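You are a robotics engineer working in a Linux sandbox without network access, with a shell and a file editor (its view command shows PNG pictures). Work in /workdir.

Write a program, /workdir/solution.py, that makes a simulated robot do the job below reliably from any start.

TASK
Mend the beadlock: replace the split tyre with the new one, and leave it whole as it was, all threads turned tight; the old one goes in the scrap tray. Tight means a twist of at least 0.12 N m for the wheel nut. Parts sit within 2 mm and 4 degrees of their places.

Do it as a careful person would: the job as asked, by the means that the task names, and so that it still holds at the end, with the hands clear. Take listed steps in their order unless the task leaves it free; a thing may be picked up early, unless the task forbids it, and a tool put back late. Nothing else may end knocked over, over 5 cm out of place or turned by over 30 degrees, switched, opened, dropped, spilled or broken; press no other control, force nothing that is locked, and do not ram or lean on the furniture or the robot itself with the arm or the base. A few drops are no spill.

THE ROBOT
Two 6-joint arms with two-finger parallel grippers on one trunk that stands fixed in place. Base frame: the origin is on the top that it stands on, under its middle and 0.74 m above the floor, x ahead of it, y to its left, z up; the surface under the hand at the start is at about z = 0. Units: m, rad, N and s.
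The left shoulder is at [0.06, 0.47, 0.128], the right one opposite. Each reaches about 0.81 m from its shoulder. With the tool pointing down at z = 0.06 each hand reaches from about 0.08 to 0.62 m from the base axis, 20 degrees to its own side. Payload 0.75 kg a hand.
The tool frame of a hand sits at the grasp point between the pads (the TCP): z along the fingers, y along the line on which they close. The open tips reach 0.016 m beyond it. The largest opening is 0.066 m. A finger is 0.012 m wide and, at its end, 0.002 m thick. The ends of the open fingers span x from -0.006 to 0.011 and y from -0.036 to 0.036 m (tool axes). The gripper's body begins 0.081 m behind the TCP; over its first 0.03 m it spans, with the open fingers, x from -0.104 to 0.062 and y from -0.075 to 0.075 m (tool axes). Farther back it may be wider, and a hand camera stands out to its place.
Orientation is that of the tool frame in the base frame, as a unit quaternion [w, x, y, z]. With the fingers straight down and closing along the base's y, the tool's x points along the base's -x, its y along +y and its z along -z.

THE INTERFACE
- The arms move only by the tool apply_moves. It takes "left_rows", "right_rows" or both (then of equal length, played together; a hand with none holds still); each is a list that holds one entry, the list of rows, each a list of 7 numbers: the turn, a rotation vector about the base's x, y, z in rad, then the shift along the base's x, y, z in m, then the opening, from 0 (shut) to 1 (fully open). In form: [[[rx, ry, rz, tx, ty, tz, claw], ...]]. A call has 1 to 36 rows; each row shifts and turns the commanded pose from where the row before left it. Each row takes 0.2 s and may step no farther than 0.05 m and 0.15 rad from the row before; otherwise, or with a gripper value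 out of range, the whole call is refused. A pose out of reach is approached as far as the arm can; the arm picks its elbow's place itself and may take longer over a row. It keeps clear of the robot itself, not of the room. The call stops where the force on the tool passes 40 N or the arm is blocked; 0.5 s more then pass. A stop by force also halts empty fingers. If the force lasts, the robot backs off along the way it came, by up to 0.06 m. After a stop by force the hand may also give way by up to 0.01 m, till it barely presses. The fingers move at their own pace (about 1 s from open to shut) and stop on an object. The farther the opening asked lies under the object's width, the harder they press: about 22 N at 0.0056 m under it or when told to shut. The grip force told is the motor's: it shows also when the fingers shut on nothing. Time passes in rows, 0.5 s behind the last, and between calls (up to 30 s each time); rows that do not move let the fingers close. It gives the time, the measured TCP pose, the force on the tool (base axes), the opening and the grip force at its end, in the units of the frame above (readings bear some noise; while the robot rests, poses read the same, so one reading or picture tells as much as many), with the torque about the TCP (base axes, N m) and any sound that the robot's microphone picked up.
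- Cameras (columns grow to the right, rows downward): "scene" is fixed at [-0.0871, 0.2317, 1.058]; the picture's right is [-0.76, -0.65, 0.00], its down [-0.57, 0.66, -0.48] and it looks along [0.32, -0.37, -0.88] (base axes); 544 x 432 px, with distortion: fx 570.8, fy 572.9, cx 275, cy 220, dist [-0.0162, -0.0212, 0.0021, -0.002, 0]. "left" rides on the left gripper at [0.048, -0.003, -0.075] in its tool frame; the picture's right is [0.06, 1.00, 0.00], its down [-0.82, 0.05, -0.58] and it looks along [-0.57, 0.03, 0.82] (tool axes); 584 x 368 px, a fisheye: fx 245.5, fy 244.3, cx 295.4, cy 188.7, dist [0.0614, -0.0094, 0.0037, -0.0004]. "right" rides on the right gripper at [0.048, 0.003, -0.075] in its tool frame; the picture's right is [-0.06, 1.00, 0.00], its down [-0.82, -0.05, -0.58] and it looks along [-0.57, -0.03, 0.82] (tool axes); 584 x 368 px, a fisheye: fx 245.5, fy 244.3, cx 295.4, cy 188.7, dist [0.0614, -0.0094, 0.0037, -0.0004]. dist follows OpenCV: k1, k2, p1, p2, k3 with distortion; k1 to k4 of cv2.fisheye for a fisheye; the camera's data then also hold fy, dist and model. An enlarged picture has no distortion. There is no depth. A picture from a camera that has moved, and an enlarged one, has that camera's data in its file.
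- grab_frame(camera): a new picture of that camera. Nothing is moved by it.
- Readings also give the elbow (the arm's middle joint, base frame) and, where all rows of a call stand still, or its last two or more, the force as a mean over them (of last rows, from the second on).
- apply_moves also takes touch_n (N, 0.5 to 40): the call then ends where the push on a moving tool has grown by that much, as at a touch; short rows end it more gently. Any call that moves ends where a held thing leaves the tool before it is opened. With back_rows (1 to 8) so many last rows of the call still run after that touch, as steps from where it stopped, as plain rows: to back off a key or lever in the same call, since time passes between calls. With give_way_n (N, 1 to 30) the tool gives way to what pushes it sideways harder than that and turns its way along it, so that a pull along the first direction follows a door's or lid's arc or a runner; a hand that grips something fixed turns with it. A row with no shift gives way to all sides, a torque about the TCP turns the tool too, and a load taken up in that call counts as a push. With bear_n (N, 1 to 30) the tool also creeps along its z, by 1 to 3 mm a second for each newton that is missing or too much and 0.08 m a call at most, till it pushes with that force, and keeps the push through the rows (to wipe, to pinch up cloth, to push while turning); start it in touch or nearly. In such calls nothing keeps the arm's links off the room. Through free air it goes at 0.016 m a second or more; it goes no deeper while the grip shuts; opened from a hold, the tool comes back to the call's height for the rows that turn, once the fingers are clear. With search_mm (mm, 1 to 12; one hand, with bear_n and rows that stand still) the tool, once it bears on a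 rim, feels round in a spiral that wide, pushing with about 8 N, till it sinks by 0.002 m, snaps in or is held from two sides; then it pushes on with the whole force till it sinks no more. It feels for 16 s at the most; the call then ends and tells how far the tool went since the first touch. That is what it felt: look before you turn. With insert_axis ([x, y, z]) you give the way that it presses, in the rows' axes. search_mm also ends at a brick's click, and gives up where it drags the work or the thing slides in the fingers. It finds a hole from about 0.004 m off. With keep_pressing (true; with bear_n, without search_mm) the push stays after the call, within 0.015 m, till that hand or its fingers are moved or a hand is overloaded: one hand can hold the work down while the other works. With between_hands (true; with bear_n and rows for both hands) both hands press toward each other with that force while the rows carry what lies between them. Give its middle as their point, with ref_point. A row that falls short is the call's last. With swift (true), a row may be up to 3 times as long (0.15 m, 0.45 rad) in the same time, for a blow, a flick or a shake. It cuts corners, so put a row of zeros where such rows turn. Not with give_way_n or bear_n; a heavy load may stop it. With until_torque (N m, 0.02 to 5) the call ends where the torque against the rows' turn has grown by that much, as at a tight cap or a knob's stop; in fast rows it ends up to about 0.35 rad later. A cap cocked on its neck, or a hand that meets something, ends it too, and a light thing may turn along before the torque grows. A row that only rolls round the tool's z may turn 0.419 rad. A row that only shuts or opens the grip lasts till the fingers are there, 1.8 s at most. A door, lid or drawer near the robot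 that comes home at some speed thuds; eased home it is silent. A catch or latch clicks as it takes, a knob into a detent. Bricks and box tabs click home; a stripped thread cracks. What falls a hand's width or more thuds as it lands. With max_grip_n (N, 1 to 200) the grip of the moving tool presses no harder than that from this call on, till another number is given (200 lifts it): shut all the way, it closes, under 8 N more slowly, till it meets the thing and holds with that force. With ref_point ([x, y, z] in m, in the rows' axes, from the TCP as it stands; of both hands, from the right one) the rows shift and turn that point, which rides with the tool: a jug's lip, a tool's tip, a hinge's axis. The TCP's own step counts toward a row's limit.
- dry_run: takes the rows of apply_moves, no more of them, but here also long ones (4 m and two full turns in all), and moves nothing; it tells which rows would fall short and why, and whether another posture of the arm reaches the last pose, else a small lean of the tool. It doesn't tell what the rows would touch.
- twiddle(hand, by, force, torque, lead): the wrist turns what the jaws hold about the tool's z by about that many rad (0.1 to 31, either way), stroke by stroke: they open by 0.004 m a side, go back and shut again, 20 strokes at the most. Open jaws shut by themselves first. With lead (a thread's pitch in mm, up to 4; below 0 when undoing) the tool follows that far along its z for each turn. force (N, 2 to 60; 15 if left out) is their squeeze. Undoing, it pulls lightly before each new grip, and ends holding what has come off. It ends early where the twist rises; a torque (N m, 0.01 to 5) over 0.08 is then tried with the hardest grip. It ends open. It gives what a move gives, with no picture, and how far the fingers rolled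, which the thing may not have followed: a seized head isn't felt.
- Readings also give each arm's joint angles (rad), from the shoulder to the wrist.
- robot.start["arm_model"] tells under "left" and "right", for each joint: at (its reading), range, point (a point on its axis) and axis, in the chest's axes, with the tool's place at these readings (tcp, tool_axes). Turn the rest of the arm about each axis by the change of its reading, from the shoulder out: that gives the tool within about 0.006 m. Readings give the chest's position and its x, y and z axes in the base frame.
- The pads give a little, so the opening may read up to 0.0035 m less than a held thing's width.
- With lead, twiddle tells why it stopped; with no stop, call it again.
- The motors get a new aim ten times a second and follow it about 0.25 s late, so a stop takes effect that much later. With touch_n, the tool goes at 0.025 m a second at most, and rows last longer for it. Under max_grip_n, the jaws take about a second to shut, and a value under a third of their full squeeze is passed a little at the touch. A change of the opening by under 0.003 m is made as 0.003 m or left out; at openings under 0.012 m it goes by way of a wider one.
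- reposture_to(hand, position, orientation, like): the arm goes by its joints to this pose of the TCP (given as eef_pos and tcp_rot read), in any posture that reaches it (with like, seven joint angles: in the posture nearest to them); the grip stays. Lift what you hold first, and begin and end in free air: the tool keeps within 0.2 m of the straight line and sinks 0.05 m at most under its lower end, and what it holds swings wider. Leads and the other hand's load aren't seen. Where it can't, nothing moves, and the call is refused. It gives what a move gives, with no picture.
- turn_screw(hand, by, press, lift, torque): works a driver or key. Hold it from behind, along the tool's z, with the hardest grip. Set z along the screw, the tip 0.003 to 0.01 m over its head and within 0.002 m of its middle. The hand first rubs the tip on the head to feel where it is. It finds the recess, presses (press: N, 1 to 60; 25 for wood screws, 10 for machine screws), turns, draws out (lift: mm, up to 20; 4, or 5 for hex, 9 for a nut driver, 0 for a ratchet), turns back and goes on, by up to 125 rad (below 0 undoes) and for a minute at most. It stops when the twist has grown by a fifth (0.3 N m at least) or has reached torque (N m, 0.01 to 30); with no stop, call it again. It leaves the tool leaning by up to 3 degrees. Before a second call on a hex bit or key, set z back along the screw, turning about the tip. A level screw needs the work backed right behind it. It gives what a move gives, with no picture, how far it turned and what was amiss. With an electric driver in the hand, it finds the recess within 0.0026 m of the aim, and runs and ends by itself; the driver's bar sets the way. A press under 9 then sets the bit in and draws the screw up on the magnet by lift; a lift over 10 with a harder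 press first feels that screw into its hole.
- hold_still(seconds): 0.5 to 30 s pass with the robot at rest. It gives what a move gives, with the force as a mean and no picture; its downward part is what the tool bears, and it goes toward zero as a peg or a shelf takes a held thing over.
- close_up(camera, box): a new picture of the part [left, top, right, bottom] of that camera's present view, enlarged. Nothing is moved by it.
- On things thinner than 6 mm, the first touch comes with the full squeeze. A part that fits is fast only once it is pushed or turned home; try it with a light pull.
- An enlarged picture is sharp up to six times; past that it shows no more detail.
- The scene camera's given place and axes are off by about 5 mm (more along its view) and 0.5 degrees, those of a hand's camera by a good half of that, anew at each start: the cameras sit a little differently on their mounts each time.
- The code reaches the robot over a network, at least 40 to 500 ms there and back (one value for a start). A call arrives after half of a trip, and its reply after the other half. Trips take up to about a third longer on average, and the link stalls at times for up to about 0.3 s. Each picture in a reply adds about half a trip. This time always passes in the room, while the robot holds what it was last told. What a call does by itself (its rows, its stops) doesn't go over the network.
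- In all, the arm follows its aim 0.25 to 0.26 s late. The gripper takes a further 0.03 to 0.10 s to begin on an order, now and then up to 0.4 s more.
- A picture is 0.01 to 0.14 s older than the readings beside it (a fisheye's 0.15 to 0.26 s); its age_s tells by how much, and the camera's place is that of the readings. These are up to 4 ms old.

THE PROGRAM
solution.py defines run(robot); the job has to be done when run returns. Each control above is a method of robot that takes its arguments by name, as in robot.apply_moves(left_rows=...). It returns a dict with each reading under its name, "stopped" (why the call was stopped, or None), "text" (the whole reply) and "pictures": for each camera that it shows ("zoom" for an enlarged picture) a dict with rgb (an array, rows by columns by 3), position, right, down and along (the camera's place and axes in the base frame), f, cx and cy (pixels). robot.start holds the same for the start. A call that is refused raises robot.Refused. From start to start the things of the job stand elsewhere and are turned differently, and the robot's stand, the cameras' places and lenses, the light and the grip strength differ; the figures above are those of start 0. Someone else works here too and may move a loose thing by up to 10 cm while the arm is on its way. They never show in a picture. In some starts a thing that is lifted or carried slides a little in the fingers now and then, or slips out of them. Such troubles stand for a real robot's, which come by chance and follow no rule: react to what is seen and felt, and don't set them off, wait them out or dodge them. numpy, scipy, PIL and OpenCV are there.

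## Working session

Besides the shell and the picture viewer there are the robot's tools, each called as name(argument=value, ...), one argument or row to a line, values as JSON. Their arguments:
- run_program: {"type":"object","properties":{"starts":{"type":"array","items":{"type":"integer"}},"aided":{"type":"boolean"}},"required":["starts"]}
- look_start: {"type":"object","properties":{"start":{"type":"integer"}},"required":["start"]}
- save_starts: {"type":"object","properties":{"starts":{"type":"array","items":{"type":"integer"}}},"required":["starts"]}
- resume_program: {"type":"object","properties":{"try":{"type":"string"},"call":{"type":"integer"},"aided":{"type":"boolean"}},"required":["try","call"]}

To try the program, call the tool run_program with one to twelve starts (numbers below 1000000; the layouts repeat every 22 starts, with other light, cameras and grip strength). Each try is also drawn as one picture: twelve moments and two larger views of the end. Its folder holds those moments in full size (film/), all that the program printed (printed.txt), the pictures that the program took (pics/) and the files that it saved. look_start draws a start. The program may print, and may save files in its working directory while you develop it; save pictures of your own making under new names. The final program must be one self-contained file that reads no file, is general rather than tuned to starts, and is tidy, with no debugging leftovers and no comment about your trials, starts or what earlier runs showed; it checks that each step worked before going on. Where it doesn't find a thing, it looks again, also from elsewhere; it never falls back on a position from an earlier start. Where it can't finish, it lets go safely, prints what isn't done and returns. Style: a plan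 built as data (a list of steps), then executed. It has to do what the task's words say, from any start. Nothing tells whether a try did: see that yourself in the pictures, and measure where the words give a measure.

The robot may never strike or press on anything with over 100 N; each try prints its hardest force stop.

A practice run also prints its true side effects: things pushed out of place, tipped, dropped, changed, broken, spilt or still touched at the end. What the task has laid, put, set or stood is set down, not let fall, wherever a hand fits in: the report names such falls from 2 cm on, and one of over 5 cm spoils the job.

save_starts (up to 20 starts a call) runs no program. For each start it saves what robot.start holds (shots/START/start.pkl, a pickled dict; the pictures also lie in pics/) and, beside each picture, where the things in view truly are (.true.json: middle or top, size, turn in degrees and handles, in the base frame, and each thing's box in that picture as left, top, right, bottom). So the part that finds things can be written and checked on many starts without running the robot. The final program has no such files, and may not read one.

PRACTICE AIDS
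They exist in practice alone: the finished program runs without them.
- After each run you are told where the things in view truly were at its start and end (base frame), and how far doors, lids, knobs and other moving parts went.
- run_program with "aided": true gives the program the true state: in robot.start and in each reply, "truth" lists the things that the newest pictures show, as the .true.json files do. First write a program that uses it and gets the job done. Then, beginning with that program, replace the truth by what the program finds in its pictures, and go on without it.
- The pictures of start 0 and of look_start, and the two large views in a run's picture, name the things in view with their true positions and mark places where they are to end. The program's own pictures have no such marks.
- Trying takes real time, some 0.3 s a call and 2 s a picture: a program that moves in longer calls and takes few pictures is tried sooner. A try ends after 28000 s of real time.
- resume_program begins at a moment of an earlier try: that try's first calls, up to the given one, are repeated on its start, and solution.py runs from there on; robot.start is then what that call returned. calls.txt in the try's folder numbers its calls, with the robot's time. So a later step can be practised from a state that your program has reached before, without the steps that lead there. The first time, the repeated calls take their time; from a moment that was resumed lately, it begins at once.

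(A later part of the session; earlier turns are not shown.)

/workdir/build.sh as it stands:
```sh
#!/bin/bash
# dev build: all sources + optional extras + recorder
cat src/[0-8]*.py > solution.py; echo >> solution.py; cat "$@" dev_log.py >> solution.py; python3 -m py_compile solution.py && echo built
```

run_program(
  starts=[113,114,115,116,117,118,119,120,121,122,126,128],
  aided=false,
)

```text
start 113: the program ran to its end; ended at 904 s after 496 calls; force stops 0; side effects: none; picture: runs/040_start113/film.png
truly, at the start (base frame, m): new tyre middle [0.396, -0.335, 0.013], turned -3.0 degrees; bead ring middle [0.347, -0.15, 0.069], turned -90.0 degrees; spoked wheel face middle [0.347, -0.15, 0.08], turned -90.0 degrees; wheel nut middle [0.347, -0.15, 0.094], turned -90.0 degrees; split tyre middle [0.347, -0.15, 0.052], turned -90.0 degrees; scrap tray top [0.253, -0.02, 0.004], turned -74.0 degrees; white plug middle [0.339, 0.429, 0.005], turned -90.0 degrees; wiring chart middle [0.606, 0.48, 0.133], turned -90.0 degrees; blue plug middle [0.339, 0.371, 0.006], turned -90.0 degrees; blue plug middle [0.339, 0.319, 0.006], turned -90.0 degrees; blue lead middle [0.242, 0.345, 0.003]; wheel leaflet middle [0.581, -0.168, 0.133], turned -89.0 degrees; red plug middle [0.339, 0.261, 0.006], turned -90.0 degrees; red plug middle [0.339, 0.209, 0.006], turned -90.0 degrees; red lead middle [0.242, 0.235, 0.003]; scrap tray middle [0.253, -0.02, 0.015], turned -74.0 degrees
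truly, at the end (base frame, m): new tyre middle [0.348, -0.149, 0.052], turned -4.0 degrees; bead ring middle [0.347, -0.15, 0.069], turned -91.0 degrees; spoked wheel face middle [0.347, -0.149, 0.08], turned -91.0 degrees; wheel nut middle [0.347, -0.15, 0.094], turned 149.0 degrees; split tyre middle [0.253, -0.018, 0.017], turned -90.0 degrees; scrap tray top [0.253, -0.02, 0.004], turned -74.0 degrees; white plug middle [0.339, 0.429, 0.005], turned -90.0 degrees; wiring chart middle [0.606, 0.48, 0.133], turned -90.0 degrees; blue plug middle [0.339, 0.371, 0.006], turned -90.0 degrees; blue plug middle [0.339, 0.319, 0.006], turned -90.0 degrees; blue lead middle [0.242, 0.345, 0.003]; red plug middle [0.339, 0.261, 0.006], turned -90.0 degrees; scrap tray middle [0.253, -0.02, 0.015], turned -74.0 degrees; red plug middle [0.339, 0.209, 0.006], turned -90.0 degrees; red lead middle [0.242, 0.235, 0.003]
The beadlock is mended.

start 114: the program ran to its end; ended at 787 s after 435 calls; force stops 0; side effects: none; picture: runs/040_start114/film.png
truly, at the start (base frame, m): new tyre middle [0.137, -0.279, 0.013], turned 42.0 degrees; bead ring middle [0.247, -0.35, 0.069], turned -90.0 degrees; spoked wheel face middle [0.247, -0.35, 0.08], turned -90.0 degrees; wheel nut middle [0.247, -0.35, 0.094], turned -90.0 degrees; split tyre middle [0.247, -0.35, 0.052], turned -90.0 degrees; scrap tray top [0.279, -0.128, 0.004], turned -112.0 degrees; wheel leaflet middle [0.449, -0.448, 0.133], turned -94.0 degrees; wiring chart middle [0.506, 0.28, 0.133], turned -90.0 degrees; scrap tray middle [0.279, -0.128, 0.015], turned -112.0 degrees; white plug middle [0.239, 0.229, 0.005], turned -90.0 degrees; blue plug middle [0.239, 0.171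, 0.006], turned -90.0 degrees
truly, at the end (base frame, m): new tyre middle [0.248, -0.35, 0.052], turned 27.0 degrees; bead ring middle [0.247, -0.35, 0.069], turned -92.0 degrees; spoked wheel face middle [0.248, -0.35, 0.08], turned -88.0 degrees; wheel nut middle [0.247, -0.35, 0.094], turned -138.0 degrees; split tyre middle [0.279, -0.126, 0.017], turned -90.0 degrees; scrap tray top [0.279, -0.128, 0.004], turned -112.0 degrees; scrap tray middle [0.279, -0.128, 0.015], turned -112.0 degrees; wiring chart middle [0.506, 0.28, 0.133], turned -90.0 degrees; red plug middle [0.239, 0.009, 0.006], turned -90.0 degrees; red lead middle [0.142, 0.035, 0.003]; red plug middle [0.239, 0.061, 0.006], turned -90.0 degrees; white plug middle [0.239, 0.229, 0.005], turned -90.0 degrees; blue plug middle [0.239, 0.119, 0.006], turned -90.0 degrees; blue plug middle [0.239, 0.171, 0.006], turned -90.0 degrees; blue lead middle [0.142, 0.145, 0.003]
The beadlock is mended.

start 115: the program ran to its end; ended at 848 s after 434 calls; force stops 0; side effects: none; picture: runs/040_start115/film.png
truly, at the start (base frame, m): new tyre middle [0.315, -0.347, 0.013], turned 38.0 degrees; bead ring middle [0.247, -0.2, 0.069], turned -90.0 degrees; spoked wheel face middle [0.247, -0.2, 0.08], turned -90.0 degrees; wheel nut middle [0.247, -0.2, 0.094], turned -90.0 degrees; split tyre middle [0.247, -0.2, 0.052], turned -90.0 degrees; scrap tray top [0.311, -0.06, 0.004], turned -119.0 degrees; wiring chart middle [0.506, 0.43, 0.133], turned -90.0 degrees; wheel leaflet middle [0.513, -0.25, 0.133], turned -89.0 degrees; white plug middle [0.239, 0.379, 0.005], turned -90.0 degrees; blue plug middle [0.239, 0.321, 0.006], turned -90.0 degrees; blue plug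 middle [0.239, 0.269, 0.006], turned -90.0 degrees; red plug middle [0.239, 0.211, 0.006], turned -90.0 degrees; blue lead middle [0.142, 0.295, 0.003]; scrap tray middle [0.311, -0.06, 0.015], turned -119.0 degrees; red plug middle [0.239, 0.159, 0.006], turned -90.0 degrees
truly, at the end (base frame, m): new tyre middle [0.247, -0.2, 0.052], turned 43.0 degrees; bead ring middle [0.248, -0.2, 0.069], turned -92.0 degrees; spoked wheel face middle [0.247, -0.2, 0.08], turned -90.0 degrees; wheel nut middle [0.247, -0.2, 0.094], turned -128.0 degrees; split tyre middle [0.31, -0.059, 0.017], turned -105.0 degrees; scrap tray top [0.311, -0.06, 0.004], turned -119.0 degrees; wiring chart middle [0.506, 0.43, 0.133], turned -90.0 degrees; white plug middle [0.239, 0.379, 0.005], turned -90.0 degrees; blue plug middle [0.239, 0.321, 0.006], turned -90.0 degrees; scrap tray middle [0.311, -0.06, 0.015], turned -119.0 degrees; blue plug middle [0.239, 0.269, 0.006], turned -90.0 degrees; red plug middle [0.239, 0.211, 0.006], turned -90.0 degrees; blue lead middle [0.142, 0.295, 0.003]; wheel leaflet middle [0.513, -0.25, 0.133], turned -89.0 degrees; red plug middle [0.239, 0.159, 0.006], turned -90.0 degrees
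The beadlock is mended.

start 116: the program ran to its end; ended at 923 s after 476 calls; force stops 0; side effects: none; picture: runs/040_start116/film.png
truly, at the start (base frame, m): new tyre middle [0.173, -0.377, 0.013], turned -80.0 degrees; bead ring middle [0.247, -0.25, 0.069], turned -90.0 degrees; spoked wheel face middle [0.247, -0.25, 0.08], turned -90.0 degrees; wheel nut middle [0.247, -0.25, 0.094], turned -90.0 degrees; split tyre middle [0.247, -0.25, 0.052], turned -90.0 degrees; scrap tray top [0.236, -0.077, 0.004], turned -116.0 degrees; wheel leaflet middle [0.457, -0.357, 0.133], turned -82.0 degrees; wiring chart middle [0.506, 0.38, 0.133], turned -90.0 degrees; white plug middle [0.239, 0.329, 0.005], turned -90.0 degrees; blue plug middle [0.239, 0.271, 0.006], turned -90.0 degrees; scrap tray middle [0.236, -0.077, 0.015], turned -116.0 degrees; blue plug middle [0.239, 0.219, 0.006], turned -90.0 degrees; blue lead middle [0.142, 0.245, 0.003]
truly, at the end (base frame, m): new tyre middle [0.248, -0.249, 0.052], turned -121.0 degrees; bead ring middle [0.247, -0.25, 0.069], turned -92.0 degrees; spoked wheel face middle [0.248, -0.25, 0.08], turned -151.0 degrees; wheel nut middle [0.247, -0.25, 0.094], turned 159.0 degrees; split tyre middle [0.235, -0.076, 0.017], turned -90.0 degrees; scrap tray top [0.236, -0.077, 0.004], turned -116.0 degrees; wiring chart middle [0.506, 0.38, 0.133], turned -90.0 degrees; scrap tray middle [0.236, -0.077, 0.015], turned -116.0 degrees; white plug middle [0.239, 0.329, 0.005], turned -90.0 degrees; blue plug middle [0.239, 0.271, 0.006], turned -90.0 degrees; wheel leaflet middle [0.457, -0.357, 0.133], turned -82.0 degrees; blue plug middle [0.239, 0.219, 0.006], turned -90.0 degrees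; blue lead middle [0.142, 0.245, 0.003]; red plug middle [0.239, 0.109, 0.006], turned -90.0 degrees; red lead middle [0.142, 0.135, 0.003]
The beadlock is mended.

start 117: the program ran to its end; ended at 916 s after 437 calls; force stops 0; side effects: none; picture: runs/040_start117/film.png
truly, at the start (base frame, m): new tyre middle [0.126, -0.258, 0.013], turned -153.0 degrees; bead ring middle [0.247, -0.2, 0.069], turned -90.0 degrees; spoked wheel face middle [0.247, -0.2, 0.08], turned -90.0 degrees; wheel nut middle [0.247, -0.2, 0.094], turned -90.0 degrees; split tyre middle [0.247, -0.2, 0.052], turned -90.0 degrees; scrap tray top [0.189, 0.011, 0.004], turned -88.0 degrees; wiring chart middle [0.506, 0.43, 0.133], turned -90.0 degrees; wheel leaflet middle [0.475, -0.311, 0.133], turned -85.0 degrees; white plug middle [0.239, 0.379, 0.005], turned -90.0 degrees; blue plug middle [0.239, 0.321, 0.006], turned -90.0 degrees; blue plug middle [0.239, 0.269, 0.006], turned -90.0 degrees; blue lead middle [0.142, 0.295, 0.003]; red plug middle [0.239, 0.211, 0.006], turned -90.0 degrees; red plug middle [0.239, 0.159, 0.006], turned -90.0 degrees
truly, at the end (base frame, m): new tyre middle [0.247, -0.199, 0.052], turned -168.0 degrees; bead ring middle [0.248, -0.199, 0.069], turned -92.0 degrees; spoked wheel face middle [0.247, -0.199, 0.08], turned -90.0 degrees; wheel nut middle [0.247, -0.2, 0.094], turned -130.0 degrees; split tyre middle [0.19, 0.012, 0.017], turned -90.0 degrees; scrap tray top [0.189, 0.011, 0.004], turned -88.0 degrees; wiring chart middle [0.506, 0.43, 0.133], turned -90.0 degrees; white plug middle [0.239, 0.379, 0.005], turned -90.0 degrees; blue plug middle [0.239, 0.321, 0.006], turned -90.0 degrees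; scrap tray middle [0.189, 0.011, 0.015], turned -88.0 degrees; blue plug middle [0.239, 0.269, 0.006], turned -90.0 degrees; blue lead middle [0.142, 0.295, 0.003]; red plug middle [0.239, 0.211, 0.006], turned -90.0 degrees; wheel leaflet middle [0.475, -0.311, 0.133], turned -85.0 degrees; red plug middle [0.239, 0.159, 0.006], turned -90.0 degrees
The beadlock is mended.

start 118: the program ran to its end; ended at 832 s after 437 calls; force stops 0; side effects: none; picture: runs/040_start118/film.png
truly, at the start (base frame, m): new tyre middle [0.298, -0.266, 0.013], turned -75.0 degrees; bead ring middle [0.197, -0.25, 0.069], turned -90.0 degrees; spoked wheel face middle [0.197, -0.25, 0.08], turned -90.0 degrees; wheel nut middle [0.197, -0.25, 0.094], turned -90.0 degrees; split tyre middle [0.197, -0.25, 0.052], turned -90.0 degrees; scrap tray top [0.27, -0.045, 0.004], turned -84.0 degrees; wiring chart middle [0.456, 0.38, 0.133], turned -90.0 degrees; wheel leaflet middle [0.46, -0.248, 0.133], turned -89.0 degrees; white plug middle [0.189, 0.329, 0.005], turned -90.0 degrees; blue plug middle [0.189, 0.271, 0.006], turned -90.0 degrees; blue plug middle [0.189, 0.219, 0.006], turned -90.0 degrees
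truly, at the end (base frame, m): new tyre middle [0.198, -0.249, 0.052], turned 29.0 degrees; bead ring middle [0.198, -0.25, 0.069], turned -95.0 degrees; spoked wheel face middle [0.197, -0.249, 0.08], turned -89.0 degrees; wheel nut middle [0.197, -0.25, 0.094], turned -144.0 degrees; split tyre middle [0.27, -0.044, 0.017], turned -90.0 degrees; scrap tray top [0.27, -0.045, 0.004], turned -84.0 degrees; wiring chart middle [0.456, 0.38, 0.133], turned -90.0 degrees; scrap tray middle [0.27, -0.045, 0.015], turned -84.0 degrees; wheel leaflet middle [0.46, -0.248, 0.133], turned -89.0 degrees; white plug middle [0.189, 0.329, 0.005], turned -90.0 degrees; blue plug middle [0.189, 0.271, 0.006], turned -90.0 degrees; red plug middle [0.189, 0.109, 0.006], turned -90.0 degrees; blue plug middle [0.189, 0.219, 0.006], turned -90.0 degrees; red lead middle [0.092, 0.135, 0.003]
The beadlock is mended.

start 119: the program ran to its end; ended at 858 s after 475 calls; force stops 0; side effects: none; picture: runs/040_start119/film.png
truly, at the start (base frame, m): new tyre middle [0.237, -0.319, 0.013], turned -6.0 degrees; bead ring middle [0.247, -0.2, 0.069], turned -90.0 degrees; spoked wheel face middle [0.247, -0.2, 0.08], turned -90.0 degrees; wheel nut middle [0.247, -0.2, 0.094], turned -90.0 degrees; split tyre middle [0.247, -0.2, 0.052], turned -90.0 degrees; scrap tray top [0.26, -0.029, 0.004], turned -97.0 degrees; wiring chart middle [0.506, 0.43, 0.133], turned -90.0 degrees; wheel leaflet middle [0.467, -0.297, 0.133], turned -89.0 degrees; white plug middle [0.239, 0.379, 0.005], turned -90.0 degrees; blue plug middle [0.239, 0.321, 0.006], turned -90.0 degrees; blue plug middle [0.239, 0.269, 0.006], turned -90.0 degrees; red plug middle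 [0.239, 0.211, 0.006], turned -90.0 degrees; blue lead middle [0.142, 0.295, 0.003]; red plug middle [0.239, 0.159, 0.006], turned -90.0 degrees
truly, at the end (base frame, m): new tyre middle [0.247, -0.2, 0.052], turned -5.0 degrees; bead ring middle [0.247, -0.2, 0.069], turned -92.0 degrees; spoked wheel face middle [0.247, -0.2, 0.08], turned -90.0 degrees; wheel nut middle [0.247, -0.2, 0.094], turned 168.0 degrees; split tyre middle [0.26, -0.029, 0.017], turned -90.0 degrees; scrap tray top [0.26, -0.029, 0.004], turned -97.0 degrees; wiring chart middle [0.506, 0.43, 0.133], turned -90.0 degrees; white plug middle [0.239, 0.379, 0.005], turned -90.0 degrees; scrap tray middle [0.26, -0.029, 0.015], turned -97.0 degrees; blue plug middle [0.239, 0.321, 0.006], turned -90.0 degrees; blue plug middle [0.239, 0.269, 0.006], turned -90.0 degrees; wheel leaflet middle [0.467, -0.297, 0.133], turned -89.0 degrees; red plug middle [0.239, 0.211, 0.006], turned -90.0 degrees; blue lead middle [0.142, 0.295, 0.003]; red plug middle [0.239, 0.159, 0.006], turned -90.0 degrees
The beadlock is mended.

start 120: the program ran to its end; ended at 881 s after 472 calls; force stops 0; side effects: none; picture: runs/040_start120/film.png
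truly, at the start (base frame, m): new tyre middle [0.244, -0.313, 0.013], turned 40.0 degrees; bead ring middle [0.247, -0.2, 0.069], turned -90.0 degrees; spoked wheel face middle [0.247, -0.2, 0.08], turned -90.0 degrees; wheel nut middle [0.247, -0.2, 0.094], turned -90.0 degrees; split tyre middle [0.247, -0.2, 0.052], turned -90.0 degrees; scrap tray top [0.209, -0.028, 0.004], turned -101.0 degrees; wiring chart middle [0.506, 0.43, 0.133], turned -90.0 degrees; wheel leaflet middle [0.434, -0.193, 0.133], turned -92.0 degrees; white plug middle [0.239, 0.379, 0.005], turned -90.0 degrees; blue plug middle [0.239, 0.321, 0.006], turned -90.0 degrees; blue plug middle [0.239, 0.269, 0.006], turned -90.0 degrees; red plug middle [0.239, 0.211, 0.006], turned -90.0 degrees; blue lead middle [0.142, 0.295, 0.003]; red plug middle [0.239, 0.159, 0.006], turned -90.0 degrees; scrap tray middle [0.209, -0.028, 0.015], turned -101.0 degrees
truly, at the end (base frame, m): new tyre middle [0.248, -0.199, 0.052], turned 55.0 degrees; bead ring middle [0.248, -0.199, 0.069], turned -91.0 degrees; spoked wheel face middle [0.248, -0.2, 0.08], turned -89.0 degrees; wheel nut middle [0.247, -0.2, 0.094], turned -160.0 degrees; split tyre middle [0.208, -0.028, 0.017], turned -105.0 degrees; scrap tray top [0.209, -0.027, 0.004], turned -101.0 degrees; wiring chart middle [0.506, 0.43, 0.133], turned -90.0 degrees; white plug middle [0.239, 0.379, 0.005], turned -90.0 degrees; blue plug middle [0.239, 0.321, 0.006], turned -90.0 degrees; scrap tray middle [0.209, -0.027, 0.015], turned -101.0 degrees; blue plug middle [0.239, 0.269, 0.006], turned -90.0 degrees; wheel leaflet middle [0.434, -0.193, 0.133], turned -92.0 degrees; red plug middle [0.239, 0.211, 0.006], turned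 -90.0 degrees; blue lead middle [0.142, 0.295, 0.003]; red plug middle [0.239, 0.159, 0.006], turned -90.0 degrees
The beadlock is mended.

start 121: the program ran to its end; ended at 866 s after 469 calls; force stops 0; side effects: none; picture: runs/040_start121/film.png
truly, at the start (base frame, m): new tyre middle [0.251, -0.26, 0.013], turned -92.0 degrees; bead ring middle [0.347, -0.3, 0.069], turned -90.0 degrees; spoked wheel face middle [0.347, -0.3, 0.08], turned -90.0 degrees; wheel nut middle [0.347, -0.3, 0.094], turned -90.0 degrees; split tyre middle [0.347, -0.3, 0.052], turned -90.0 degrees; scrap tray top [0.289, -0.118, 0.004], turned -80.0 degrees; wiring chart middle [0.606, 0.33, 0.133], turned -90.0 degrees; white plug middle [0.339, 0.279, 0.005], turned -90.0 degrees; blue plug middle [0.339, 0.221, 0.006], turned -90.0 degrees; blue plug middle [0.339, 0.169, 0.006], turned -90.0 degrees; wheel leaflet middle [0.545, -0.202, 0.133], turned -84.0 degrees; blue lead middle [0.242, 0.195, 0.003]
truly, at the end (base frame, m): new tyre middle [0.348, -0.299, 0.052], turned -153.0 degrees; bead ring middle [0.348, -0.3, 0.069], turned -91.0 degrees; spoked wheel face middle [0.347, -0.299, 0.08], turned -91.0 degrees; wheel nut middle [0.347, -0.3, 0.094], turned -130.0 degrees; split tyre middle [0.289, -0.118, 0.017], turned -90.0 degrees; scrap tray top [0.289, -0.118, 0.004], turned -80.0 degrees; wiring chart middle [0.606, 0.33, 0.133], turned -90.0 degrees; scrap tray middle [0.289, -0.118, 0.015], turned -80.0 degrees; white plug middle [0.339, 0.279, 0.005], turned -90.0 degrees; blue plug middle [0.339, 0.221, 0.006], turned -90.0 degrees; blue plug middle [0.339, 0.169, 0.006], turned -90.0 degrees; red lead middle [0.242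, 0.085, 0.003]; blue lead middle [0.242, 0.195, 0.003]; red plug middle [0.339, 0.059, 0.006], turned -90.0 degrees
The beadlock is mended.

start 122: the program ran to its end; ended at 872 s after 471 calls; force stops 0; side effects: none; picture: runs/040_start122/film.png
truly, at the start (base frame, m): new tyre middle [0.229, -0.116, 0.013], turned 167.0 degrees; bead ring middle [0.247, -0.2, 0.069], turned -90.0 degrees; spoked wheel face middle [0.247, -0.2, 0.08], turned -90.0 degrees; wheel nut middle [0.247, -0.2, 0.094], turned -90.0 degrees; split tyre middle [0.247, -0.2, 0.052], turned -90.0 degrees; scrap tray top [0.166, 0.0, 0.004], turned -95.0 degrees; wiring chart middle [0.506, 0.43, 0.133], turned -90.0 degrees; wheel leaflet middle [0.432, -0.24, 0.133], turned -88.0 degrees; white plug middle [0.239, 0.379, 0.005], turned -90.0 degrees; blue plug middle [0.239, 0.321, 0.006], turned -90.0 degrees; blue plug middle [0.239, 0.269, 0.006], turned -90.0 degrees; red plug middle [0.239, 0.211, 0.006], turned -90.0 degrees; blue lead middle [0.142, 0.295, 0.003]; red plug middle [0.239, 0.159, 0.006], turned -90.0 degrees
truly, at the end (base frame, m): new tyre middle [0.247, -0.2, 0.052], turned 106.0 degrees; bead ring middle [0.247, -0.2, 0.069], turned -92.0 degrees; spoked wheel face middle [0.248, -0.2, 0.08], turned -89.0 degrees; wheel nut middle [0.247, -0.2, 0.094], turned -160.0 degrees; split tyre middle [0.167, 0.0, 0.017], turned -90.0 degrees; scrap tray top [0.166, 0.0, 0.004], turned -95.0 degrees; wiring chart middle [0.506, 0.43, 0.133], turned -90.0 degrees; white plug middle [0.239, 0.379, 0.005], turned -90.0 degrees; blue plug middle [0.239, 0.321, 0.006], turned -90.0 degrees; scrap tray middle [0.166, 0.0, 0.015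], turned -95.0 degrees; wheel leaflet middle [0.432, -0.24, 0.133], turned -88.0 degrees; blue plug middle [0.239, 0.269, 0.006], turned -90.0 degrees; red plug middle [0.239, 0.211, 0.006], turned -90.0 degrees; blue lead middle [0.142, 0.295, 0.003]; red plug middle [0.239, 0.159, 0.006], turned -90.0 degrees
The beadlock is mended.

start 126: the program ran to its end; ended at 919 s after 466 calls; force stops 0; side effects: none; picture: runs/040_start126/film.png
truly, at the start (base frame, m): new tyre middle [0.352, -0.323, 0.013], turned 139.0 degrees; bead ring middle [0.347, -0.2, 0.069], turned -90.0 degrees; spoked wheel face middle [0.347, -0.2, 0.08], turned -90.0 degrees; wheel nut middle [0.347, -0.2, 0.094], turned -90.0 degrees; split tyre middle [0.347, -0.2, 0.052], turned -90.0 degrees; scrap tray top [0.238, -0.107, 0.004], turned -91.0 degrees; white plug middle [0.339, 0.379, 0.005], turned -90.0 degrees; blue plug middle [0.339, 0.321, 0.006], turned -90.0 degrees; blue lead middle [0.242, 0.295, 0.003]; blue plug middle [0.339, 0.269, 0.006], turned -90.0 degrees; wiring chart middle [0.606, 0.43, 0.133], turned -90.0 degrees; red plug middle [0.339, 0.211, 0.006], turned -90.0 degrees; red lead middle [0.242, 0.185, 0.003]; red plug middle [0.339, 0.159, 0.006], turned -90.0 degrees
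truly, at the end (base frame, m): new tyre middle [0.348, -0.2, 0.052], turned 137.0 degrees; bead ring middle [0.347, -0.199, 0.069], turned -92.0 degrees; spoked wheel face middle [0.348, -0.199, 0.08], turned -89.0 degrees; wheel nut middle [0.347, -0.2, 0.094], turned -147.0 degrees; split tyre middle [0.238, -0.105, 0.017], turned -90.0 degrees; scrap tray top [0.238, -0.107, 0.004], turned -91.0 degrees; scrap tray middle [0.238, -0.107, 0.015], turned -91.0 degrees; white plug middle [0.339, 0.379, 0.005], turned -90.0 degrees; blue plug middle [0.339, 0.321, 0.006], turned -90.0 degrees; blue lead middle [0.242, 0.295, 0.003]; blue plug middle [0.339, 0.269, 0.006], turned -90.0 degrees; wiring chart middle [0.606, 0.43, 0.133], turned -90.0 degrees; red plug middle [0.339, 0.211, 0.006], turned -90.0 degrees; red lead middle [0.242, 0.185, 0.003]; red plug middle [0.339, 0.159, 0.006], turned -90.0 degrees
The beadlock is mended.

start 128: the program ran to its end; ended at 1480 s after 783 calls; force stops 0; side effects: none; picture: runs/040_start128/film.png
truly, at the start (base frame, m): new tyre middle [0.081, -0.323, 0.013], turned -30.0 degrees; bead ring middle [0.197, -0.25, 0.069], turned -90.0 degrees; spoked wheel face middle [0.197, -0.25, 0.08], turned -90.0 degrees; wheel nut middle [0.197, -0.25, 0.094], turned -90.0 degrees; split tyre middle [0.197, -0.25, 0.052], turned -90.0 degrees; scrap tray top [0.154, -0.073, 0.004], turned -90.0 degrees; wheel leaflet middle [0.417, -0.313, 0.133], turned -102.0 degrees; wiring chart middle [0.456, 0.38, 0.133], turned -90.0 degrees; white plug middle [0.189, 0.329, 0.005], turned -90.0 degrees; blue plug middle [0.189, 0.271, 0.006], turned -90.0 degrees; blue plug middle [0.189, 0.219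, 0.006], turned -90.0 degrees; blue lead middle [0.092, 0.245, 0.003]
truly, at the end (base frame, m): new tyre middle [0.197, -0.249, 0.052], turned -110.0 degrees; bead ring middle [0.197, -0.25, 0.069], turned -105.0 degrees; spoked wheel face middle [0.198, -0.25, 0.08], turned -89.0 degrees; wheel nut middle [0.197, -0.25, 0.094], turned 158.0 degrees; split tyre middle [0.152, -0.073, 0.017], turned -89.0 degrees; scrap tray top [0.154, -0.072, 0.004], turned -90.0 degrees; wiring chart middle [0.456, 0.38, 0.133], turned -90.0 degrees; scrap tray middle [0.154, -0.072, 0.015], turned -90.0 degrees; white plug middle [0.189, 0.329, 0.005], turned -90.0 degrees; wheel leaflet middle [0.417, -0.313, 0.133], turned -102.0 degrees; blue plug middle [0.189, 0.271, 0.006], turned -90.0 degrees; blue plug middle [0.189, 0.219, 0.006], turned -90.0 degrees; red plug middle [0.189, 0.109, 0.006], turned -90.0 degrees; blue lead middle [0.092, 0.245, 0.003]
put on the new tyre: the new tyre isn't to be seen
put on the new tyre: the new tyre isn't to be seen
The beadlock is mended.
```

View /workdir/runs/040_start128/film.png

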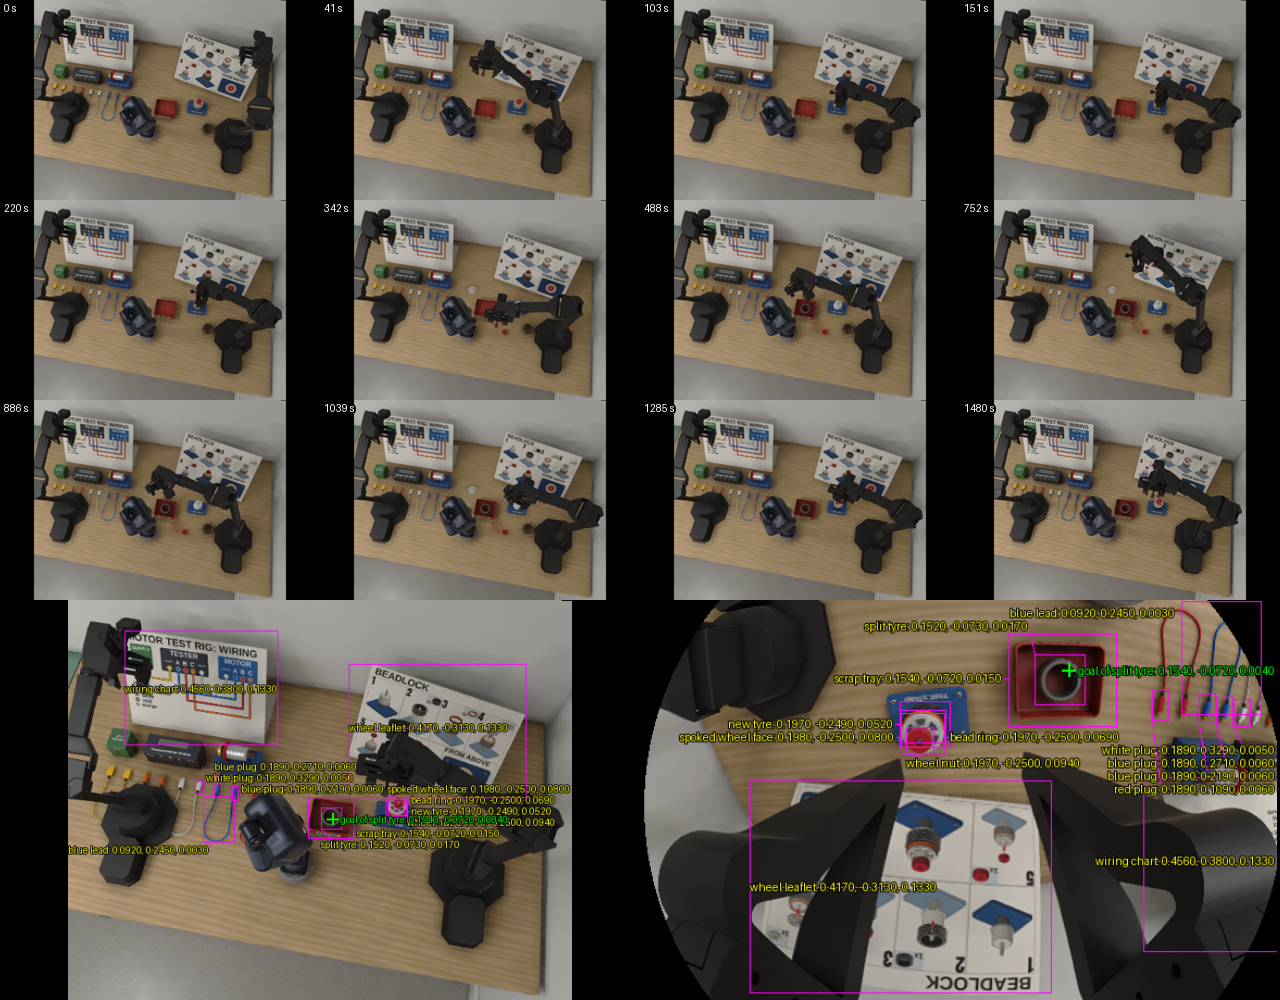

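```bash
cd /workdir && ls runs/040_start128 && ls runs/040_start128/pics | wc -l && sed -n '1,5p' runs/040_start128/calls.txt && cat runs/040_start128/printed.txt
```

```text
calls.txt
film
film.png
pics
printed.txt
solution.py
398
1 4.0 s apply_moves
2 4.1 s grab_frame
3 4.2 s close_up
4 5.9 s apply_moves
5 5.9 s grab_frame
put on the new tyre: the new tyre isn't to be seen
put on the new tyre: the new tyre isn't to be seen
The beadlock is mended.
```

```bash
cd /workdir && cp solution.py tmp/solution_040.py && ./build.sh && sed -n '225,300p' runs/040_start128/calls.txt | awk '{printf "%s %s %s; ", $1,$2,$4}'
```

```text
built
225 421.5 apply_moves; 226 421.6 close_up; 227 429.4 apply_moves; 228 429.5 grab_frame; 229 433.4 apply_moves; 230 433.4 grab_frame; 231 437.6 apply_moves; 232 437.7 grab_frame; 233 442.9 apply_moves; 234 443.0 grab_frame; 235 448.1 apply_moves; 236 448.1 grab_frame; 237 449.7 apply_moves; 238 457.6 apply_moves; 239 460.0 apply_moves; 240 460.1 grab_frame; 241 464.3 apply_moves; 242 464.4 grab_frame; 243 466.1 apply_moves; 244 466.3 dry_run; 245 467.1 apply_moves; 246 474.9 apply_moves; 247 476.1 apply_moves; 248 476.1 close_up; 249 479.0 apply_moves; 250 479.8 apply_moves; 251 479.9 dry_run; 252 487.7 apply_moves; 253 488.7 apply_moves; 254 488.8 close_up; 255 488.9 dry_run; 256 492.3 apply_moves; 257 492.4 close_up; 258 492.5 dry_run; 259 496.1 apply_moves; 260 496.2 close_up; 261 496.3 dry_run; 262 500.3 apply_moves; 263 500.4 close_up; 264 503.1 apply_moves; 265 503.3 dry_run; 266 511.2 apply_moves; 267 512.6 apply_moves; 268 512.7 close_up; 269 512.8 dry_run; 270 517.8 apply_moves; 271 517.9 close_up; 272 518.0 dry_run; 273 522.2 apply_moves; 274 522.3 close_up; 275 525.0 apply_moves; 276 525.1 dry_run; 277 532.9 apply_moves; 278 533.0 close_up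; 279 533.1 dry_run; 280 536.9 apply_moves; 281 537.0 close_up; 282 537.1 dry_run; 283 545.0 apply_moves; 284 546.8 apply_moves; 285 546.9 close_up; 286 547.0 dry_run; 287 550.8 apply_moves; 288 550.8 close_up; 289 554.3 apply_moves; 290 554.5 dry_run; 291 562.4 apply_moves; 292 565.6 apply_moves; 293 565.6 close_up; 294 565.8 dry_run; 295 573.7 apply_moves; 296 576.1 apply_moves; 297 576.1 close_up; 298 576.3 dry_run; 299 580.2 apply_moves; 300 580.3 close_up; 
```

run_program(
  starts=[128],
  aided=true,
)

```text
start 128: the program ran to its end; ended at 797 s after 459 calls; force stops 0; side effects: none; picture: runs/041_start128/film.png
truly, at the start (base frame, m): new tyre middle [0.081, -0.323, 0.013], turned -30.0 degrees; bead ring middle [0.197, -0.25, 0.069], turned -90.0 degrees; spoked wheel face middle [0.197, -0.25, 0.08], turned -90.0 degrees; wheel nut middle [0.197, -0.25, 0.094], turned -90.0 degrees; split tyre middle [0.197, -0.25, 0.052], turned -90.0 degrees; scrap tray top [0.154, -0.073, 0.004], turned -90.0 degrees; wheel leaflet middle [0.417, -0.313, 0.133], turned -102.0 degrees; wiring chart middle [0.456, 0.38, 0.133], turned -90.0 degrees; white plug middle [0.189, 0.329, 0.005], turned -90.0 degrees; blue plug middle [0.189, 0.271, 0.006], turned -90.0 degrees; blue plug middle [0.189, 0.219, 0.006], turned -90.0 degrees; blue lead middle [0.092, 0.245, 0.003]
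truly, at the end (base frame, m): new tyre middle [0.197, -0.249, 0.052], turned -111.0 degrees; bead ring middle [0.197, -0.25, 0.069], turned -92.0 degrees; spoked wheel face middle [0.197, -0.249, 0.08], turned -89.0 degrees; wheel nut middle [0.197, -0.25, 0.094], turned -174.0 degrees; split tyre middle [0.153, -0.071, 0.017], turned -88.0 degrees; scrap tray top [0.154, -0.073, 0.004], turned -90.0 degrees; wiring chart middle [0.456, 0.38, 0.133], turned -90.0 degrees; scrap tray middle [0.154, -0.073, 0.015], turned -90.0 degrees; white plug middle [0.189, 0.329, 0.005], turned -90.0 degrees; wheel leaflet middle [0.417, -0.313, 0.133], turned -102.0 degrees; blue plug middle [0.189, 0.271, 0.006], turned -90.0 degrees; blue plug middle [0.189, 0.219, 0.006], turned -90.0 degrees; red plug middle [0.189, 0.109, 0.006], turned -90.0 degrees; blue lead middle [0.092, 0.245, 0.003]
The beadlock is mended.
cpu 15 s
```

```bash
cd /workdir && cat mapview.py | head -40; cat core.py; grep -n "==" runs/041_start128/out.txt; sed -n '/== put on the new tyre/,/== put on the bead/p' runs/041_start128/out.txt | cut -c1-170
```

```text
# python3 mapview.py "step" RUN...
from devview import *
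import sys
def job_at(run,title):
    log=load(run); st=[kw for nm,kw,r in log if nm=='note' and kw['tag']=='step' and title in kw['title']][0]['state']
    start=log[0][2]; o=[kw for nm,kw,r in log if nm=='note' and kw['tag']=='origin']
    job=Job(Fake(o[0]['start'] if o else start)); job.__dict__.update(st['job']); job.places={THINGS[n]:p for n,p in st['places'].items()}; job.held=THINGS.get(st['held'])
    job.table.__dict__.update(st['table']); job.arm.__dict__.update(st['arm']); job.eye.__dict__.update(st['eye']); return job
def px(p): return tuple(((np.array(p[:2])-Table.CELLS[0,0,:2])/Table.CELL).round().astype(int).tolist())
def mapim(job):
    im=np.zeros((*job.table.bare.shape,3),np.uint8); im[job.table.bare]=(150,120,70); room=job.table.room(); im[room>42*MM]=(90,170,70)
    for r,x in enumerate(job.table.leaflet_foot):
        if np.isfinite(x): im[r,int((x+0.02)/0.002)]=(255,0,255)
    for t,p in job.places.items(): cv2.circle(im,px(p[:3,3]),int(t.radius/Table.CELL),(255,255,255),1)
    return im
if __name__=='__main__':
    sheet([cv2.resize(mapim(job_at(r,sys.argv[1]))[::-1],None,fx=1.2,fy=1.2) for r in sys.argv[2:]],6,labels=[r.split('start')[1] for r in sys.argv[2:]])
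import glob, pickle
for _f in sorted(glob.glob('/workdir/src/[0-8]*.py')): exec(compile(open(_f).read(),_f,'exec'))
np.set_printoptions(precision=4, suppress=True, linewidth=220)
def load(run):
    log=pickle.load(open(f'/workdir/runs/{run}/log.pkl','rb'))
    return log
def unpack(p):
    return p if p['rgb'].ndim==3 else dict(p,rgb=cv2.imdecode(p['rgb'],1))
THINGS={t.name:t for t in (NUT,FACE,RING,NEW_TYRE,OLD_TYRE,STAND,TRAY,POST,ARM_FOOT)}; THINGS['whole']=WHOLE_WHEEL
def pictures(run,only=None):
    """{call: picture} with .fits, .truth, .step"""
    out={}; last=None; step=''
    for name,kw,r in load(run):
        if name in('close_up','grab_frame'): last=(name,list(r['pictures'].values())[0],r.get('truth'))
        if name!='note': continue
        if kw['tag']=='step': step=kw['title']
        if kw['tag']=='pic' and (only is None or only(kw['n'],step)):
            p=Picture(unpack(last[1])); p.kind=last[0]; p.truth=last[2]; p.fits=[]; p.step=step; p.n=kw['n']; out[kw['n']]=p
            for k in ('pose','tool','width','cast','joints'): setattr(p,k,kw[k])
        if kw['tag']=='fit' and kw['n'] in out:
            out[kw['n']].fits.append(dict(kw,thing=THINGS.get(kw['thing']) or Fingers(out[kw['n']].width),bodies=[(THINGS[n],q) for n,q in kw['bodies']]))
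    return out
class Fake:
    def __init__(s,start): s.start=start
1:== find the stand call 0 t 0
11:== find the new tyre and the tray call 21 t 34
12:== unscrew the wheel nut call 29 t 53
38:== set the nut aside call 120 t 266
43:== set the face aside call 133 t 287
50:== set the bead ring aside call 158 t 320
57:== put the split tyre in the scrap tray call 185 t 360
65:== put on the new tyre call 212 t 396
76:== put on the bead ring call 252 t 452
84:== put on the face call 281 t 490
95:== put on the nut call 320 t 542
104:== turn the nut tight call 349 t 578
155:== put away what is held call 458 t 792
156:== take the hand clear call 458 t 792
== put on the new tyre call 212 t 396
  217 new tyre n143 1.00 at [83.5 -318.9 0.1] d[-4.5 5.1 0.1] tilt 0.2 hand [-2.4 1.8 75.6] w66.0 | true [81. -323. 0.] y-30.0 t0
  222 new tyre n143 1.00 at [83.7 -319. 0.1] d[0.1 -0. 0.] tilt 0.2 hand [2.4 0.1 27.3] w66.0 | true [81. -323. 0.] y-30.0 t0
  225 new tyre n143 1.00 at [83.4 -319.2 48.1] d[0.1 0.4 -0.] tilt 0.5 hand [2.4 -0. 27.3] w56.3 | true [81. -323. 48.] y-31.0 t1
  228 new tyre n139 0.97 at [196.8 -243.9 110.9] d[0. -0. -0.] tilt 1.0 hand [2.4 -0.1 27.4] w56.3 | fix 0.91 rel [-2.1 0.3 110.9] | true [195. -249. 110.] y-110.0 t1
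  233 new tyre n141 0.99 at [198. -243.8 74.] d[-0. 0. 0.] tilt 0.5 hand [2.4 -0.1 27.4] w56.3 | fix 0.92 rel [-0.9 0.4 74.] | true [197. -250. 73.] y-110.0 t0
  237 new tyre n142 0.99 at [197.7 -245.4 71.5] d[-0. 0. 0.] tilt 0.8 hand [2.4 -0.1 27.4] w56.3 | fix 0.90 rel [-1.1 -1.2 71.5] | true [197. -252. 71.] y-110.0 t1
  241 new tyre n142 0.99 at [200.2 -245.1 73.3] d[0. -0. -0.] tilt 0.5 hand [2.4 -0.1 27.4] w56.3 | fix 0.91 rel [1.4 -0.9 73.3] | true [198. -251. 73.] y-110.0 t0
  243 new tyre n142 0.99 at [199.6 -243.4 68.1] d[0. -0. 0.] tilt 0.3 hand [2.4 -0.1 27.4] w56.3 | fix 0.93 rel [0.8 0.8 68.1] | true [198. -249. 68.] y-110.0 t0
  245 new tyre n141 0.99 at [199.5 -244. 66.6] d[-0.1 0. 0.] tilt 0.4 hand [2.5 -0.1 27.4] w56.3 | fix 0.96 rel [0.6 0.2 66.6] | true [198. -250. 66.] y-110.0 t0
  252 new tyre n114 1.00 at [199. -243.6 39.5] d[0.2 0.6 0.5] tilt 0.1 hand [1.2 0.5 106.1] w66.0 | fix 0.89 rel [0.2 0.6 39.5] | true [197. -249. 39.] y-110.0 t0
== put on the bead ring call 252 t 452
```

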